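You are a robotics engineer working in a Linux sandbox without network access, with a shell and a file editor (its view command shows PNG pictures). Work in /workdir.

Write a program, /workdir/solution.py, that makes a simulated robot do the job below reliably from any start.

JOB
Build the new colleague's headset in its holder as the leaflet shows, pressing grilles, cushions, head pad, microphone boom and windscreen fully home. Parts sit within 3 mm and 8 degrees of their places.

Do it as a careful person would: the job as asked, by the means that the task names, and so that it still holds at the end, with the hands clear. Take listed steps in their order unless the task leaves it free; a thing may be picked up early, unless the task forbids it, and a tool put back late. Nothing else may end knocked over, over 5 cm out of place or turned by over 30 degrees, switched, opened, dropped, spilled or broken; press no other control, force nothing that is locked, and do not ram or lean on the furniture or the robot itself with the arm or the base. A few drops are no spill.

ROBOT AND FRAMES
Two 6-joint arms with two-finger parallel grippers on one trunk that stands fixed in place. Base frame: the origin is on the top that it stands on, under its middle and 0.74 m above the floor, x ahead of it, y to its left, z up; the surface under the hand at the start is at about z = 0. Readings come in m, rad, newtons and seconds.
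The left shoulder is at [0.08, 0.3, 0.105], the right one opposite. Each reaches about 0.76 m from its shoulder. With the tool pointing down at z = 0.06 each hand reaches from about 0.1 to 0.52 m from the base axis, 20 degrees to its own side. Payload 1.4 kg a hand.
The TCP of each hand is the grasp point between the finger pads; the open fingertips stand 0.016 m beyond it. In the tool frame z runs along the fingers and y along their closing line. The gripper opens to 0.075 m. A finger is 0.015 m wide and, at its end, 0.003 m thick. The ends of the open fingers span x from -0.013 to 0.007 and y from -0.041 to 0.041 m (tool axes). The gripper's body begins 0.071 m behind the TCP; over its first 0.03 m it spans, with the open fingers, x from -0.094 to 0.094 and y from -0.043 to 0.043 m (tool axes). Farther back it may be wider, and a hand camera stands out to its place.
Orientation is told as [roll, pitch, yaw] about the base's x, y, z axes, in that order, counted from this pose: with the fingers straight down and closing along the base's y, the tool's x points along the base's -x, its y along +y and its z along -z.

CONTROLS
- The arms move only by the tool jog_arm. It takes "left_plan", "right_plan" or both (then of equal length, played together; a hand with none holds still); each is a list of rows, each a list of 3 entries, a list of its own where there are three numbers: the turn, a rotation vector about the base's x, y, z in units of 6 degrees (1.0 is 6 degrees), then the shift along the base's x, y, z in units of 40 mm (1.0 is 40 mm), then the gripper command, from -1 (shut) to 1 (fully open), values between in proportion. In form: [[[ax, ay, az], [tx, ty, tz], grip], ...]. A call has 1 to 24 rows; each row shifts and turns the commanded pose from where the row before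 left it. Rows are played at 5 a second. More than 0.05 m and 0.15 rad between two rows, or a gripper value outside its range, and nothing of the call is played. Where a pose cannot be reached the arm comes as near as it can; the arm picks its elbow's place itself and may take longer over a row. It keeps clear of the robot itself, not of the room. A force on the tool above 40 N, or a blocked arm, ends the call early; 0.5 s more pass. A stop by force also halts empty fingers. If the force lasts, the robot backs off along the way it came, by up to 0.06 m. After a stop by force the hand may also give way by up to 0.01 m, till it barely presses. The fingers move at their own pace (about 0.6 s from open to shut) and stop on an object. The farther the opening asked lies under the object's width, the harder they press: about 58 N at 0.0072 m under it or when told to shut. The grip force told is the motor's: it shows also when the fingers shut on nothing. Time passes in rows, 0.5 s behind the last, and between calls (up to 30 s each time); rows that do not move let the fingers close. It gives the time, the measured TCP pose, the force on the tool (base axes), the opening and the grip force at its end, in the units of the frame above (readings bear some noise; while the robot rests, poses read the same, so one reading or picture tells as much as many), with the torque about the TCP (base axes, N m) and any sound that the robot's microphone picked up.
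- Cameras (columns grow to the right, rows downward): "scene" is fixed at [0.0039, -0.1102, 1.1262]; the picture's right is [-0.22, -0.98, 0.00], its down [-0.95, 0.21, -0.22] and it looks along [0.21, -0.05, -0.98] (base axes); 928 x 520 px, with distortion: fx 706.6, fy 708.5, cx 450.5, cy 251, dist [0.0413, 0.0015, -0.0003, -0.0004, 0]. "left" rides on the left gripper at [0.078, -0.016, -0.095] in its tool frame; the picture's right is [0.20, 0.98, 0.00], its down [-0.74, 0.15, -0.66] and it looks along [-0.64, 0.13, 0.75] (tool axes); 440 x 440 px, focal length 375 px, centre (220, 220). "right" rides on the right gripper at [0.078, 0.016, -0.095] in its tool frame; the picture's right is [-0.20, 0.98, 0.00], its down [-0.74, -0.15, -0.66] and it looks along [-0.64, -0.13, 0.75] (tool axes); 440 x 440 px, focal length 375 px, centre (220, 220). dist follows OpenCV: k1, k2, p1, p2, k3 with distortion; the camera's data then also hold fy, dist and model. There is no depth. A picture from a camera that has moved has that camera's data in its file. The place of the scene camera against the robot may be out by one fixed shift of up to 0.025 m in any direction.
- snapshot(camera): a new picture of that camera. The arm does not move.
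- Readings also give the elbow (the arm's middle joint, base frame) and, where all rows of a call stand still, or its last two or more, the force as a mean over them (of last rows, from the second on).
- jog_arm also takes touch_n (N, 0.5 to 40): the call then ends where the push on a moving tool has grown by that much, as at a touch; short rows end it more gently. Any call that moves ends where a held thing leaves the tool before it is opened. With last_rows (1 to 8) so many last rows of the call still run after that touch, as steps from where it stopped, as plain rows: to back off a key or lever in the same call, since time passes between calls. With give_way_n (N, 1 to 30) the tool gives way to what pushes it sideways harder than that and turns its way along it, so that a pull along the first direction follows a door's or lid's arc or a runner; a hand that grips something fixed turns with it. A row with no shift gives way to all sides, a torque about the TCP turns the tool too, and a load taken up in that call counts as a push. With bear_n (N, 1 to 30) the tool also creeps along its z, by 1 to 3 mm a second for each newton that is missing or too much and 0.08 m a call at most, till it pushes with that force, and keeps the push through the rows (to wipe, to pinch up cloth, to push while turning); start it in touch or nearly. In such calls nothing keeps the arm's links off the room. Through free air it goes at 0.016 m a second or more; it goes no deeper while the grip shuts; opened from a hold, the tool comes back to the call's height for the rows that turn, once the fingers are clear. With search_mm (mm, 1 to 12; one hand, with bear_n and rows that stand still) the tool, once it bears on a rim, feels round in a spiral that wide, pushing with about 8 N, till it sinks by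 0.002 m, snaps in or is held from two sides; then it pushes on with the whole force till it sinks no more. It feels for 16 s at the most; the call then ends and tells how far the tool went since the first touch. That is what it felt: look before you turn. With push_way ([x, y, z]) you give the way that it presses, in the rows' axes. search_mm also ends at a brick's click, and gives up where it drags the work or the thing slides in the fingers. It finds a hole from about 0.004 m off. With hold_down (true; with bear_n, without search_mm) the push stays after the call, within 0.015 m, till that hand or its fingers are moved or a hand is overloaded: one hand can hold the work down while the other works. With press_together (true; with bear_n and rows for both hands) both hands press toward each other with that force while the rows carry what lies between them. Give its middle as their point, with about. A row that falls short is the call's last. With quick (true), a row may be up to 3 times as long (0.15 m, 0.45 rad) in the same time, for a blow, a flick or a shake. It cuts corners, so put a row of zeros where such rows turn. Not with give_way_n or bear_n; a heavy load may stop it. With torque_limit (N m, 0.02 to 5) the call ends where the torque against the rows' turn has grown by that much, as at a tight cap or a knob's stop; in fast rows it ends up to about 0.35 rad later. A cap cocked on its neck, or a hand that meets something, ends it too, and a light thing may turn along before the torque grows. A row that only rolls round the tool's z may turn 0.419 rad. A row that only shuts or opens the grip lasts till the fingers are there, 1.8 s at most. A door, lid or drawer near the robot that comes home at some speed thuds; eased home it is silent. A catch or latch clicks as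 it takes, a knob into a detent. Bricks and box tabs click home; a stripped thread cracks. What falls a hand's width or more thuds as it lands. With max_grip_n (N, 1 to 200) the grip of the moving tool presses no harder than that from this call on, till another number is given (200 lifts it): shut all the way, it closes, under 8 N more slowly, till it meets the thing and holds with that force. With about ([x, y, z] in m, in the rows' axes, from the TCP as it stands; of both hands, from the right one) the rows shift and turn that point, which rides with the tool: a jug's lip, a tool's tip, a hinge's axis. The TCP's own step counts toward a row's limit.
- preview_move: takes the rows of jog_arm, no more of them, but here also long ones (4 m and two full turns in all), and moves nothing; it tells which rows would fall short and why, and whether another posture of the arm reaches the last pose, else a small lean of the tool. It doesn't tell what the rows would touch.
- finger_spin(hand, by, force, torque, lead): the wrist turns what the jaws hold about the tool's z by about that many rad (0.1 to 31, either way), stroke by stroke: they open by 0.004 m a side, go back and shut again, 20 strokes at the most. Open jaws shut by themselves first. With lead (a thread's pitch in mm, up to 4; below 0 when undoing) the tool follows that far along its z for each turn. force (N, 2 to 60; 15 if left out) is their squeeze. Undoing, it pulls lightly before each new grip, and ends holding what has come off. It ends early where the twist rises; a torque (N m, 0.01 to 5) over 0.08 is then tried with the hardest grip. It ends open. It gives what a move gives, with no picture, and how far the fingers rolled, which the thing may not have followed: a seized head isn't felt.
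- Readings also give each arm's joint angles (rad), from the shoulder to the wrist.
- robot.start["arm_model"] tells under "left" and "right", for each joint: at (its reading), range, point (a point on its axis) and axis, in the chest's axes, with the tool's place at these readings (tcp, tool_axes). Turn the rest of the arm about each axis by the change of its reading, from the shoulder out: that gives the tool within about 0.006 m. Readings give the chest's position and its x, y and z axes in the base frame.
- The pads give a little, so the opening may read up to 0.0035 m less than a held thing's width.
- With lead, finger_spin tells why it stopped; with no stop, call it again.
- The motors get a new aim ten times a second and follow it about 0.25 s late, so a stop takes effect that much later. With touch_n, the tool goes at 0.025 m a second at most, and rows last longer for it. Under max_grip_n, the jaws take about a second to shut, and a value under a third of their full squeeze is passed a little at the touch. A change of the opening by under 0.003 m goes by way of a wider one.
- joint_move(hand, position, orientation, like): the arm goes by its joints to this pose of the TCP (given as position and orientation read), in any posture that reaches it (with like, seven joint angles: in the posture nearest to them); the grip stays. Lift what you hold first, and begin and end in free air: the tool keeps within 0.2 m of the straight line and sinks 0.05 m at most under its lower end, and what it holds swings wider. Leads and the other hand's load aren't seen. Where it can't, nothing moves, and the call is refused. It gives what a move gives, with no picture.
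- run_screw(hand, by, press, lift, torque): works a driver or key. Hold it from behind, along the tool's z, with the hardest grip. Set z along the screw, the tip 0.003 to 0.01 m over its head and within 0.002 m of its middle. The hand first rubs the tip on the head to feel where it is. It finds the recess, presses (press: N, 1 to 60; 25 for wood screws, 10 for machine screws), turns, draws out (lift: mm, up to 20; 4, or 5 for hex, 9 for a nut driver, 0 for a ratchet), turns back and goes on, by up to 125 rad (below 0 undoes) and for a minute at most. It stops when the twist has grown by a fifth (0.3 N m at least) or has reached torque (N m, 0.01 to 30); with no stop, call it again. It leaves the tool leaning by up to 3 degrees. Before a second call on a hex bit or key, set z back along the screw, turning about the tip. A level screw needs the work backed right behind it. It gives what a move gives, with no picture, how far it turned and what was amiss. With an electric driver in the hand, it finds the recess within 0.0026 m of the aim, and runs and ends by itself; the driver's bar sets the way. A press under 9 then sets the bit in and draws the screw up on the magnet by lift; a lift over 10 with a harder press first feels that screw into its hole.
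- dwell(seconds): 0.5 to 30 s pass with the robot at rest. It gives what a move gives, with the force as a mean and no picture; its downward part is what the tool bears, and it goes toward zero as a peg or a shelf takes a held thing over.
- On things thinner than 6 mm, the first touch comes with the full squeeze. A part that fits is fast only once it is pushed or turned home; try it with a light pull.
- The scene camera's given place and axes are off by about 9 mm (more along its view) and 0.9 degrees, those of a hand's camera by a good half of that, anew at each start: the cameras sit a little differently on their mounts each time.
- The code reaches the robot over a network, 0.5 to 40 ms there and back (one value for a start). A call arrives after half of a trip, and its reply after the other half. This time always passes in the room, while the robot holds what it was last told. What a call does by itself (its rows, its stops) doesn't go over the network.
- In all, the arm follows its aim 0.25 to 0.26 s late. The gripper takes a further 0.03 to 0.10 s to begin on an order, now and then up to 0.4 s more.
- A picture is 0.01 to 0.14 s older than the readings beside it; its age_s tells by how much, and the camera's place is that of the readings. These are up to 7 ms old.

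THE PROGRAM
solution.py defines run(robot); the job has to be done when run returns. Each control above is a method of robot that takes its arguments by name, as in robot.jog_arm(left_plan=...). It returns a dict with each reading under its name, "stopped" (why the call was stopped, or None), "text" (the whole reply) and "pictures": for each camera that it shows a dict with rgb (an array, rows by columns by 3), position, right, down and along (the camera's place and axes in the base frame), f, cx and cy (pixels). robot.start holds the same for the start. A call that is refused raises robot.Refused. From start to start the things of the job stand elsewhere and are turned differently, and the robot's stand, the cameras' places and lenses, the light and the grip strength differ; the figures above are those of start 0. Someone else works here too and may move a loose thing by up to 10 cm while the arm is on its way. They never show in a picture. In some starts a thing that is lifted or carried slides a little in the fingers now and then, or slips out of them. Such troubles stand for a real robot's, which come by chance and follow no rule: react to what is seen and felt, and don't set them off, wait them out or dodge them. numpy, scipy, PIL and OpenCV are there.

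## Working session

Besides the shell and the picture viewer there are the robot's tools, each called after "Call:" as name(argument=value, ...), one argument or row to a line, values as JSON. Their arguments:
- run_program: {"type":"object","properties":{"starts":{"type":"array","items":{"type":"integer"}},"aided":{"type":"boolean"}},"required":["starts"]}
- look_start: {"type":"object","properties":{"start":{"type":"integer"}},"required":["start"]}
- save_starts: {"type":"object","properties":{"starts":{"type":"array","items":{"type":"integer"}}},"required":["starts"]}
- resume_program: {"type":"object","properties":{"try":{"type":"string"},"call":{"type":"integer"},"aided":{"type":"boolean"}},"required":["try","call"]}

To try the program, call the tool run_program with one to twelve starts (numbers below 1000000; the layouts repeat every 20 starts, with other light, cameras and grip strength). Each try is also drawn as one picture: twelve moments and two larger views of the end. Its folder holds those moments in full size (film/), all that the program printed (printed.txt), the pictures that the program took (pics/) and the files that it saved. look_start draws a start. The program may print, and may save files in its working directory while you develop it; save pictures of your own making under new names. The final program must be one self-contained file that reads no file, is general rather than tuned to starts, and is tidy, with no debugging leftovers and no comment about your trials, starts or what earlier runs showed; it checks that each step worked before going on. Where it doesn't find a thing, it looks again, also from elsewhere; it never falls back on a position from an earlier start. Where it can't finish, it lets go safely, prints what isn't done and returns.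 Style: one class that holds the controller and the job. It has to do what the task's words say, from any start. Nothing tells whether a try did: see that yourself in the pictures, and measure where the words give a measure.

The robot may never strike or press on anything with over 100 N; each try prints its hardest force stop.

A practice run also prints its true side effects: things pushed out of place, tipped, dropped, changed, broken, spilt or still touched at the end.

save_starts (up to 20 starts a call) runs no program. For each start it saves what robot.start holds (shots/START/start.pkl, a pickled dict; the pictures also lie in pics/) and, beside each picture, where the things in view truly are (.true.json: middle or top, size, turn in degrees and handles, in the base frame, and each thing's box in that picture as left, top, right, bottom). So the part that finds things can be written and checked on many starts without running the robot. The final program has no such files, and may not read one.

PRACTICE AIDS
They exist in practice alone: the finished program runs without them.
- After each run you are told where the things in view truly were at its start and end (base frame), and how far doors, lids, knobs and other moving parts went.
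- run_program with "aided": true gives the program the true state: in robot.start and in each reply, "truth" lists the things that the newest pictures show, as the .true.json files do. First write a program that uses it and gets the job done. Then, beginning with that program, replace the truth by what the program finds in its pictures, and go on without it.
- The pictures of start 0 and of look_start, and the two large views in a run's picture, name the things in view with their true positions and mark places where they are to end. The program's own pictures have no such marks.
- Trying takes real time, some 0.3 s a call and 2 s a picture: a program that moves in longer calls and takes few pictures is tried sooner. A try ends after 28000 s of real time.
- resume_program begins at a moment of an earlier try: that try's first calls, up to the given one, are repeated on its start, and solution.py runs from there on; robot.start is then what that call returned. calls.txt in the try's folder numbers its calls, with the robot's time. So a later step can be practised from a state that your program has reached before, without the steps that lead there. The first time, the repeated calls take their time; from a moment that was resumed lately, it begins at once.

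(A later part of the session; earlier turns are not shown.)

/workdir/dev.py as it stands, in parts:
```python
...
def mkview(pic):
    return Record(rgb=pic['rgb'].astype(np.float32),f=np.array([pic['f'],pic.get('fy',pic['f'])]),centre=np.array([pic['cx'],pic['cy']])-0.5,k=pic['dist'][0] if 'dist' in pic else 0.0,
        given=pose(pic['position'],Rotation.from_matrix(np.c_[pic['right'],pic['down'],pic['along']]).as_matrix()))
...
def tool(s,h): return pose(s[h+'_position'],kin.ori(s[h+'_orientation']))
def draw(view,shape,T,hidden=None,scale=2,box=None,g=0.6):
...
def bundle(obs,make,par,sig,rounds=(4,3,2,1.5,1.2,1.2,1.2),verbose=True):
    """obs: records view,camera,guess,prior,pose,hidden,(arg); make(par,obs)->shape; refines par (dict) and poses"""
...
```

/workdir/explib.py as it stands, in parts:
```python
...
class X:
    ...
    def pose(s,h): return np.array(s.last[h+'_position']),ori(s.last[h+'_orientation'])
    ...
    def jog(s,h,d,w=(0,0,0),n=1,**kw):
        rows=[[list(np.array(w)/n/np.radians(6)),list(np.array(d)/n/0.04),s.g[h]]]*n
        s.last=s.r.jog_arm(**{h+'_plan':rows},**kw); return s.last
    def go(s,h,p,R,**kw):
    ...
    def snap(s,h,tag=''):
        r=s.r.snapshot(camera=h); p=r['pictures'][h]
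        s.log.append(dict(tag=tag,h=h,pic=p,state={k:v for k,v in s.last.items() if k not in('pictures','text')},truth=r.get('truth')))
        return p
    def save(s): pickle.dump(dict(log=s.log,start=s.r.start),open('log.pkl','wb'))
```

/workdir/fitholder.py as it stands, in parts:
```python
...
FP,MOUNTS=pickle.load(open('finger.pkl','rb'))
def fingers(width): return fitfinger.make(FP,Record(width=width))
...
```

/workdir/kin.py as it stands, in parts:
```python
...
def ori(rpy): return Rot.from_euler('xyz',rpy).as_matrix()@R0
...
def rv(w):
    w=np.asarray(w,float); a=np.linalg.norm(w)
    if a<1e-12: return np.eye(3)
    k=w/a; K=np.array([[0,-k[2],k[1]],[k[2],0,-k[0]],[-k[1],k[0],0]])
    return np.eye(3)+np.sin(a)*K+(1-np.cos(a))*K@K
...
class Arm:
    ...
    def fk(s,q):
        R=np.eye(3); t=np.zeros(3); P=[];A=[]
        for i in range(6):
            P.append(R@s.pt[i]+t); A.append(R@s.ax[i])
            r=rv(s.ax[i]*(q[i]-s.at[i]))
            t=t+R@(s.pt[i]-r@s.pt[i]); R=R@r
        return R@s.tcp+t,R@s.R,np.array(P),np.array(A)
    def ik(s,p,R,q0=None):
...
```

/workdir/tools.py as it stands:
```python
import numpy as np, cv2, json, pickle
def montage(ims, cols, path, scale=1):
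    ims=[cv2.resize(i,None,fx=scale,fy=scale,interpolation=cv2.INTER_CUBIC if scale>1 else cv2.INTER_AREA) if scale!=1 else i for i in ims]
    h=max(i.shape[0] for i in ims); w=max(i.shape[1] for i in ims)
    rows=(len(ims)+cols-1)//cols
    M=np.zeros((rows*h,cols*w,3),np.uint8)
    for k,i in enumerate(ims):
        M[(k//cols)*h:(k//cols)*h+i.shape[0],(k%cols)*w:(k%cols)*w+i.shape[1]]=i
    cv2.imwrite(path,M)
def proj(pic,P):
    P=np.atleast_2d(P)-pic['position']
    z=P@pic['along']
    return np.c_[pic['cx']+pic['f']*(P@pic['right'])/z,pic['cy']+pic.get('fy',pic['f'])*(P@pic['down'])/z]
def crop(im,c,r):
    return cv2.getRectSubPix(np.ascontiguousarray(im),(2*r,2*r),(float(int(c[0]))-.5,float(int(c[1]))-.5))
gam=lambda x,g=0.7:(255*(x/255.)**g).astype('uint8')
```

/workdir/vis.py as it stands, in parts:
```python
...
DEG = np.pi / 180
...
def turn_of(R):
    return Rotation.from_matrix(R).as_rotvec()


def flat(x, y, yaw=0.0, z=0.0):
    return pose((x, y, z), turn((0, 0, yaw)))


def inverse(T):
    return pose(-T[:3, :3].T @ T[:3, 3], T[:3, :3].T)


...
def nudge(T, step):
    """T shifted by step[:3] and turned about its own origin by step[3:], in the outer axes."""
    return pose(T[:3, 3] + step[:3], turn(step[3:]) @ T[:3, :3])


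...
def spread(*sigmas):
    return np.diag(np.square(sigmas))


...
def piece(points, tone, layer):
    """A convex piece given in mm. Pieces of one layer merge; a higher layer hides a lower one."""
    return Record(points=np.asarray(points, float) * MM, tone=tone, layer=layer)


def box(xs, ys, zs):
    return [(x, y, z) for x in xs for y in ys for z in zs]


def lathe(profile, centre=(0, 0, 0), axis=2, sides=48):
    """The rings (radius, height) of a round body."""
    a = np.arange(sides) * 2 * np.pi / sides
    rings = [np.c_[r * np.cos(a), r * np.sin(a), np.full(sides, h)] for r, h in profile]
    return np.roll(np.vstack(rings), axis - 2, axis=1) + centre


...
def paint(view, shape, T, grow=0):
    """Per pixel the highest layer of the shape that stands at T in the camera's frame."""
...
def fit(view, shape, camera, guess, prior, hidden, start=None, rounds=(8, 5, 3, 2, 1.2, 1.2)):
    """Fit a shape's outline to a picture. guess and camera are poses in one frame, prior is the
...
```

```bash
cd /workdir; cat > fitparts.py <<'E'
from dev import *
import fitholder, sys
from fitholder import fingers, MOUNTS
def rbox(xs,ys,zs,r):
    a=np.array([(i,j,k) for i in (-1,1) for j in (-1,1) for k in (-1,1)]); c=np.array(box(xs,ys,zs))-a*r
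    return np.vstack([c+a*r*np.array(d)/np.linalg.norm(d) for d in ((1,0,0),(0,1,0),(0,0,1),(1,1,0),(1,0,1),(0,1,1),(1,1,1))])
def board(p,o=None): 
    b=((-p['a'],p['a']),(-p['b'],p['b']))
    return [piece(box((-12,12),(-8,8),(0,p['t'])),'green',1),piece(box(*b,(p['t'],p['h'])),'green',1),piece(box(*b,(p['h'],)),'light',2)]+[piece(box((s*p['g0'],s*p['g1']),(-p['gw'],p['gw']),(p['gz'],)),None,0) for s in (-1,1)]
def battery(p,o=None): return [piece(rbox((-12.5,12.5),(-p['b'],p['b']),(0,p['h']),p['r']),'blue',1)]
def speaker(p,o=None): return [piece(lathe([(18,p['z0']),(18,p['z1']),(p['r1'],11)]),'any',1),piece(lathe([(p['ri'],p['zi'])]),'orange',2)]
def grille(p,o=None):
    out=[piece(lathe([(p['r0'],0),(25.5,p['z1']),(p['r1'],10)]),'any',1)]
    for n,r,ph in ((1,0,0),(6,p['h1'],0),(12,p['h2'],p['p2']),(18,p['h3'],p['p3'])):
        for k in range(n):
            a=ph*DEG+k*2*np.pi/n; out.append(piece(lathe([(p['hr'],10)],(r*np.cos(a),r*np.sin(a),0),sides=10),'dark',2))
    return out
def cushion(p,o=None): return [piece(lathe([(p['r0'],0),(p['r1'],4),(29,12),(p['r2'],18),(p['r3'],22),(p['r4'],25),(22,26)]),'dark',1)]
def pad(p,o=None): return [piece(box((-p['gl'],p['gl']),(p['g0'],p['g1']),(p['gz'],24)),'any',2),piece(box((-p['gl'],p['gl']),(p['w0'],p['g1']),(p['wz'],24)),'any',2),piece(rbox((-26,26),(-11.5,p['y1']),(0,p['rz']),p['r']),'red',2)]
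def boom(p,o=None): return [piece(lathe([(p['rj'],p['j0']),(p['rj'],p['j1']),(0.6,64.5)],axis=0,sides=16),'any',1),piece(lathe([(p['rg0'],p['g0']),(6,p['g1']),(6,p['j0'])],axis=0,sides=24),'dark',2),
    piece(lathe([(p['rt'],p['m1']),(p['rt'],p['g0'])],axis=0,sides=16),'any',1),piece(lathe([(p['re'],-64.5),(p['rm'],p['m0']),(p['rm'],p['m2']),(p['rt']+.5,p['m1'])],axis=0,sides=24),'any',2)]
def windscreen(p,o=None): return [piece(lathe([(p['r0'],-15),(p['r1'],-13),(p['r2'],-10),(p['r3'],-6),(11.5,-1),(p['r4'],5),(p['r5'],10),(p['r6'],p['e'])],axis=0,sides=32),'orange',1),piece(lathe([(p['ri'],p['e'])],axis=0,sides=24),'dark' if (inverse(o.pose)@o.camera)[0,3]>0.03 else None,2)]
PARTS={'radio board':(board,dict(a=7.5,b=6,t=1.6,h=11,g0=8.5,g1=11,gw=5,gz=2),0),'headset battery':(battery,dict(b=6.5,h=11,r=.8),0),
'speaker':(speaker,dict(z0=.5,z1=10,r1=17.3,ri=16,zi=11),0),'speaker grille':(grille,dict(r0=25.5,z1=8.5,r1=24,h1=5,h2=10,h3=15,p2=0,p3=0,hr=1.2),0),
'ear cushion':(cushion,dict(r0=28,r1=29,r2=29,r3=27.8,r4=25),0),'head pad':(pad,dict(gl=25,g0=-1,g1=11.5,gz=21.5,w0=8.5,wz=1,y1=2,rz=23.5,r=3),0),
'microphone boom':(boom,dict(rj=1.75,j0=50.5,j1=61,rg0=4,g0=22,g1=27,rt=3.3,m1=-41,m2=-45,m0=-62,rm=5.5,re=4),.006),'foam windscreen':(windscreen,dict(r0=3,r1=7,r2=9.5,r3=11,r4=11.2,r5=10.3,r6=8.5,e=15,ri=6),.0113)}
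if __name__=='__main__':
  L=pickle.load(open('runs/005_start0/log.pkl','rb'))['log']; A=kin.Arm(pickle.load(open('shots/0/start.pkl','rb')),'right'); ims=[]; out={}
  for name,(make,par,z) in PARTS.items():
    obs=[]
    for k,l in enumerate(L):
        if l['tag']!=name or k in (25,27,28,29,31,32,34,35,36): continue
        h=l['h']; v=mkview(l['pic']); M=MOUNTS['0'+h[0]]; T=tool(l['state'],h)
        if h=='right':
            q=np.array(l['state']['right_joint angles'])[kin.J]; p,R,_,_=A.fk(q); p1,R1,_,_=A.fk(q+np.array([3.3,5.4,.7,6.2,2.1,29.6])/1000); T=nudge(T,np.r_[p1-p,turn_of(R1@R.T)])
        t=min([t for t in l['truth'] if t['name']==name],key=lambda t:np.linalg.norm(t['centre']-T[:3,3])); hid=paint(v,fingers(.075),inverse(M),3)
        o=Record(view=v,camera=T@M,hidden=hid,prior=spread(.008,.008,.004,*[.01 if h=='right' else .04]*2,.15)); best=None
        for yaw in (range(0,60,10) if 'grille' in name else (0,90,180,270) if name[-3:] in('pad','oom','een') else (0,)):
          for dx in (-.008,0,.008):
            for dy in (-.008,0,.008):
                o.guess=flat(*t['centre'][:2],(t['yaw']+yaw)*DEG,z); o.pose=nudge(o.guess,np.array([dx,dy,0,0,0,0]))
                f=fit(v,make(par,o),o.camera,o.guess,o.prior,hid,start=o.pose,rounds=(10,8,5,3,2,1.5))
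                if f.count>40 and (best is None or f.support>best[0].support): best=(f,o.guess,yaw)
        o.pose,o.guess=best[0].pose,best[1]; obs.append(o); print(k,best[2],round(best[0].support,2),end=' | ')
    print(name); out[name]=bundle(obs,make,par,{'*':1.5,'p2':5,'p3':5,'g0':3,'g1':3,'m1':3,'m2':3},rounds=(4,3,3,2,2,1.5,1.2,1.2,1.2))
    for o in (obs[0],obs[-1]):
        sc={'microphone boom':1,'ear cushion':2,'speaker grille':3,'head pad':3,'speaker':4}.get(name,5)
        ims.append(draw(o.view,make(par,o),inverse(o.camera)@o.pose,o.hidden,scale=sc,box=210))
  montage(ims,4,'v/a.png'); pickle.dump(out,open('parts.pkl','wb'))
E
time python3 fitparts.py
```

```text
0 0 0.77 | 1 0 0.61 | 2 0 0.71 | 3 0 0.64 | 4 0 0.72 | 5 0 0.68 | radio board
support 0.70 a=7.44(0.21) b=6.04(0.24) t=1.79(0.40) h=10.81(0.29) g0=8.50(3.00) g1=11.00(3.00) gw=5.00(1.50) gz=2.00(1.50)
6 0 0.81 | 7 0 0.73 | 8 0 0.75 | 9 0 0.85 | 10 0 0.78 | 11 0 0.82 | headset battery
support 0.83 b=6.58(0.17) h=10.94(0.46) r=1.58(0.50)
12 0 0.64 | 13 0 0.6 | 14 0 0.43 | 15 0 0.52 | 16 0 0.6 | 17 0 0.57 | speaker
support 0.61 z0=0.91(0.67) z1=9.28(1.10) r1=17.46(0.36) ri=15.69(0.15) zi=11.48(0.56)
18 10 0.62 | 19 0 0.23 | 20 0 0.24 | 21 0 0.24 | 22 0 0.24 | 23 10 0.48 | speaker grille
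support 0.41 r0=25.66(0.26) z1=8.52(0.43) r1=23.69(0.45) h1=4.73(0.16) h2=9.42(0.14) h3=14.10(0.15) p2=-0.77(1.62) p3=-0.77(1.53) hr=1.24(0.05)
24 0 0.83 | 26 0 0.83 | ear cushion
support 0.95 r0=28.73(0.51) r1=28.91(0.48) r2=29.09(0.44) r3=28.33(0.47) r4=25.70(0.71)
30 0 0.49 | 33 0 0.54 | head pad
support 0.55 gl=25.20(0.50) g0=-0.54(1.66) g1=11.56(0.33) gz=21.49(1.42) w0=8.40(0.55) wz=1.01(1.40) y1=2.58(0.45) rz=23.65(0.71) r=3.62(0.64)
37 90 0.51 | 38 90 0.49 | 39 90 0.48 | 40 90 0.63 | microphone boom
support 0.57 rj=0.97(0.18) j0=50.39(0.59) j1=60.88(1.46) rg0=3.63(0.58) g0=22.35(0.76) g1=26.63(1.00) rt=2.59(0.09) m1=-41.01(0.78) m2=-44.25(1.28) m0=-62.04(1.29) rm=5.46(0.24) re=4.13(1.15)
41 270 0.71 | 42 90 0.58 | 43 90 0.55 | 44 270 0.66 | 45 90 0.58 | foam windscreen
support 0.70 r0=3.22(1.13) r1=6.81(0.66) r2=9.41(0.39) r3=10.80(0.32) r4=11.16(0.32) r5=10.84(0.31) r6=8.84(0.38) e=14.18(0.58) ri=6.98(0.52)
real	0m17.423s
user	0m17.468s
sys	0m0.116s
```

View /workdir/v/a.png

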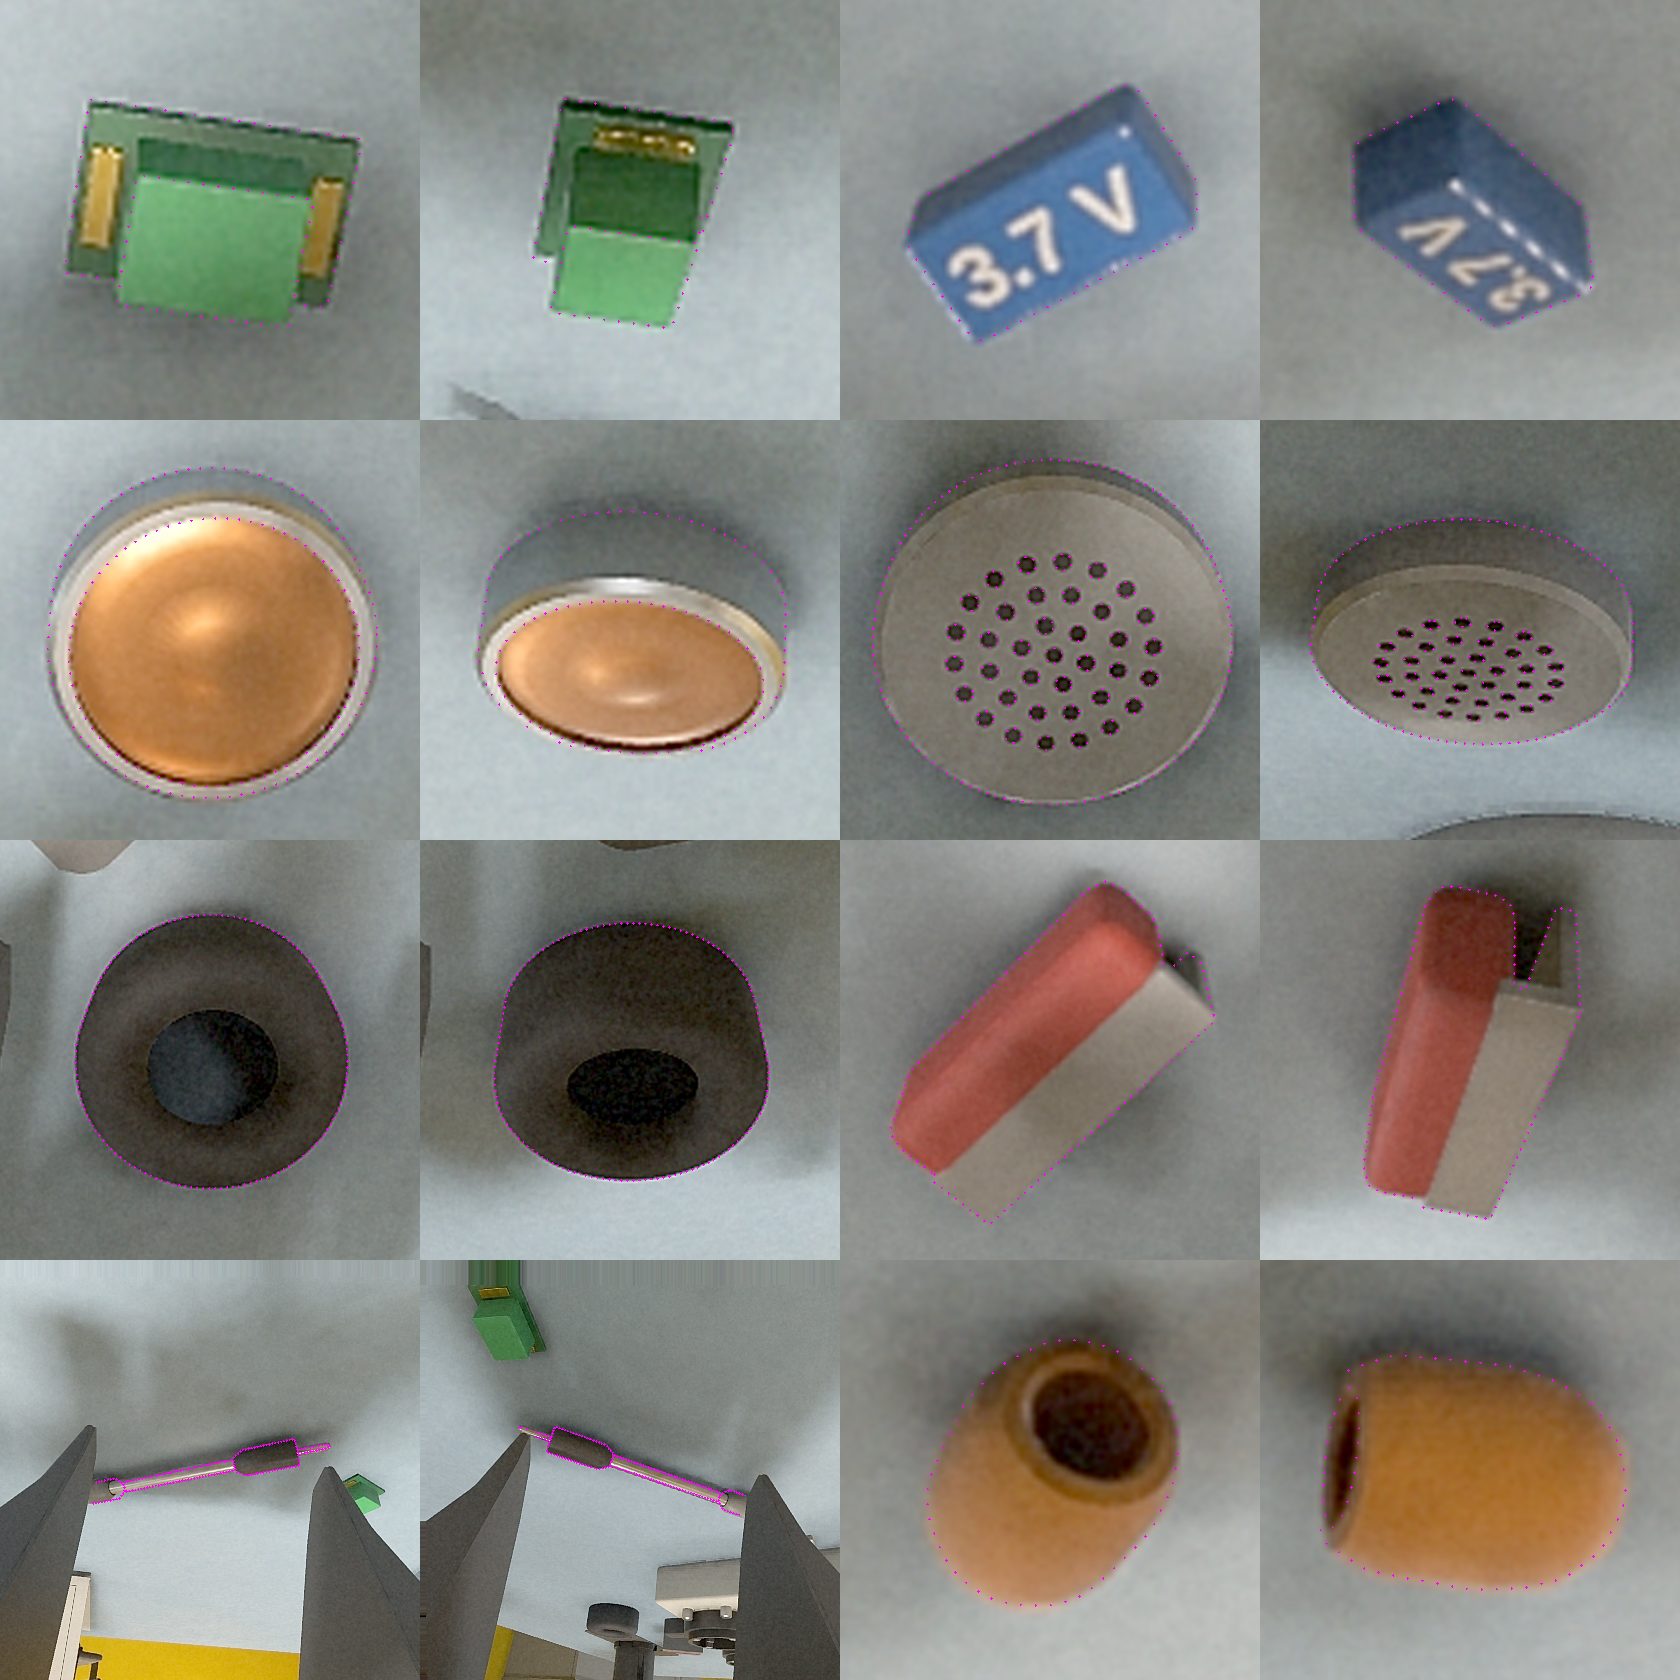

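```bash
cd /workdir; rm -f v/a.png
cat > solution.py <<'E'
import sys; sys.path.insert(0,'/workdir')
from explib import *
def run(robot):
    x=X(robot); h='right'; A=x.arm[h]; out=[]
    x.g[h]=-1
    x.go(h,[0.35,-0.1,0.10],ori([0,0,0.5]))
    P=np.array([0.35,-0.1,0.055]); R=ori([0,0,0.5])
    x.last=robot.joint_move(hand=h,position=list(P),orientation=[0,0,0.5])
    def step(d,w=(0,0,0),**kw):
        nonlocal P,R
        P=P+np.array(d)/1000; R=rv(w)@R
        r=x.jog(h,np.array(d)/1000,w,n=2,**kw)
        if not kw: r=x.jog(h,[0,0,0],n=2)
        qc=A.ik(P,R,x.q(h))[0]; q=x.q(h); p,_,PP,AA=A.fk(q)
        tau=np.cross(AA,p-PP)@r[h+'_ft_force']+AA@r[h+'_wrist_torque']
        out.append((qc-q,tau))
        print(d,((x.pose(h)[0]-P)*1000).round(1),((qc-q)*1000).round().astype(int),r[h+'_ft_force'],r['stopped'])
    for k in range(7): step([0,0,-5])
    for d in ([6,0,0],[-12,0,0],[6,6,0],[0,-12,0],[0,6,0]): step(d)
    step([0,0,0],[0.03,0,0]); step([0,0,0],[-0.06,0,0]); step([0,0,0],[0.03,0,0])
    x.snap(h); 
    step([0,0,45]); step([0,0,-30],touch_n=4); step([0,0,30]); step([0,0,-5])
    D=np.array(out)
    for j in range(6): print(j,np.polyfit(D[:15,0,j],D[:15,1,j],1).round(2),np.corrcoef(D[:15,0,j],D[:15,1,j])[0,1].round(2))
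    x.save()
E
```

```text
(no output)
```

Call:
run_program(
  starts=[0],
)

```text
start 0: the program ran to its end; ended at 38 s after 40 calls; force stops 0; side effects: none; picture: runs/009_start0/film.png
truly, at the start (base frame, m): radio board middle [0.294, 0.209, 0.006], turned 70.0 degrees; headset battery middle [0.373, -0.406, 0.006], turned 91.0 degrees; speaker middle [0.373, 0.339, 0.006], turned 99.0 degrees; speaker middle [0.272, -0.261, 0.006], turned 34.0 degrees; speaker grille middle [0.101, 0.068, 0.005], turned 65.0 degrees; ear cushion middle [0.139, 0.199, 0.013], turned -45.0 degrees; speaker grille middle [0.243, -0.574, 0.005], turned -105.0 degrees; ear cushion middle [0.135, -0.112, 0.013], turned -117.0 degrees; head pad middle [0.168, -0.237, 0.012], turned -25.0 degrees; microphone boom middle [0.302, 0.12, 0.006], turned 36.0 degrees; foam windscreen middle [0.467, -0.447, 0.011], turned 38.0 degrees; headset frame middle [0.334, -0.1, 0.041], turned -90.0 degrees; leaflet middle [0.567, -0.124, 0.133], turned -88.0 degrees
truly, at the end (base frame, m): radio board middle [0.294, 0.209, 0.006], turned 70.0 degrees; headset battery middle [0.373, -0.406, 0.006], turned 91.0 degrees; speaker middle [0.373, 0.339, 0.006], turned 99.0 degrees; speaker grille middle [0.101, 0.068, 0.005], turned 65.0 degrees; ear cushion middle [0.139, 0.199, 0.013], turned -45.0 degrees; speaker grille middle [0.243, -0.574, 0.005], turned -105.0 degrees; ear cushion middle [0.135, -0.112, 0.013], turned -117.0 degrees; head pad middle [0.168, -0.237, 0.012], turned -25.0 degrees; microphone boom middle [0.302, 0.12, 0.006], turned 36.0 degrees; foam windscreen middle [0.467, -0.447, 0.011], turned 38.0 degrees; headset frame middle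 [0.334, -0.1, 0.041], turned -90.0 degrees; leaflet middle [0.567, -0.124, 0.133], turned -88.0 degrees
[0, 0, -5] [0.3 0.9 4.5] [ 0 10  5 -4  7 -1] [0.0, 0.7, 0.7] None
[0, 0, -5] [1.4 1.5 4.6] [ 2  7 10 -6  7 -1] [1.1, 0.0, 0.5] None
[0, 0, -5] [0.7 0.8 6. ] [  2  11   9 -10   7  -1] [1.8, -0.6, 3.2] None
[0, 0, -5] [ 0.7  1.1 10.8] [  0  15  23 -28   7  -1] [0.3, 0.8, 5.8] None
[0, 0, -5] [ 0.6  1.1 15.6] [  0  24  29 -39   7  -1] [2.0, 1.3, 9.0] None
[0, 0, -5] [ 0.6  1.1 20.2] [  0  31  38 -53   5  -1] [1.7, 0.8, 10.8] None
[0, 0, -5] [ 0.6  1.1 24.9] [  0  37  50 -69   5  -1] [0.8, 0.8, 14.0] None
[6, 0, 0] [-4.5  0.2 25. ] [ -4  50  26 -64   7  -7] [-2.0, 0.1, 10.7] None
[-12, 0, 0] [ 5.5  1.6 25.1] [  8  44  42 -44   7   8] [1.4, 0.6, 13.0] None
[6, 6, 0] [-0.2 -3.8 25. ] [ 10  57  22 -53   2  11] [0.2, -1.4, 10.3] None
[0, -12, 0] [ 1.3  5.9 25.3] [ -6  45  40 -48   9  -7] [0.8, 1.2, 14.4] None
[0, 6, 0] [ 0.1  1.  25.1] [  2  54  26 -46   9   3] [-0.6, -0.3, 11.4] None
[0, 0, 0] [ 0.8  0.5 25.2] [ -3  45  41 -61  -7  -2] [0.1, 0.5, 12.5] None
[0, 0, 0] [ 0.1  1.7 25. ] [  3  58  21 -39  16   7] [-1.0, -0.6, 11.1] None
[0, 0, 0] [ 0.7  0.9 25.1] [ -3  44  40 -60  -5  -2] [0.7, 0.8, 13.1] None
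[0, 0, 45] [-0.6  0.2  1.2] [-3  7 -4  1 -3 -2] [-0.1, -1.2, -0.6] None
[0, 0, -30] [-0.8  0.3 12.2] [ -3  13  30 -42  -2  -2] [-1.3, 0.3, -0.5] stopped in row 2 (right hand): the force on the tool changed by as much as was asked; the commanded pose now lies on the row's line, as far along as the tool got
[0, 0, 30] [-0.3 -0.1  4.4] [ -1  -7  29 -30  -2  -2] [-0.2, -0.1, -0.6] None
[0, 0, -5] [0.3 0.3 7.9] [ -1  -4  38 -42  -2  -2] [0.8, 1.9, -0.3] None
0 [-42.88   0.03] -0.72
1 [-69.35  -0.63] -0.81
2 [-70.62  -0.08] -0.95
3 [-10.3   -0.15] -0.65
4 [ 0.38 -0.06] 0.02
5 [-3.08 -0.  ] -0.4
```

```bash
cd /workdir; ls; wc -l *.py
```

```text
__pycache__
ba0.py
dev.py
explib.py
finger.pkl
fitfinger.py
fitholder.py
fitparts.py
holder.pkl
kin.py
parts.pkl
pics
poses0.pkl
rectv.py
runs
shots
solution.py
start0
t.py
tools.py
v
vis.py
   32 ba0.py
   48 dev.py
   28 explib.py
   41 fitfinger.py
   48 fitholder.py
   49 fitparts.py
   38 kin.py
   14 rectv.py
   25 solution.py
   18 t.py
   16 tools.py
  188 vis.py
  545 total
```

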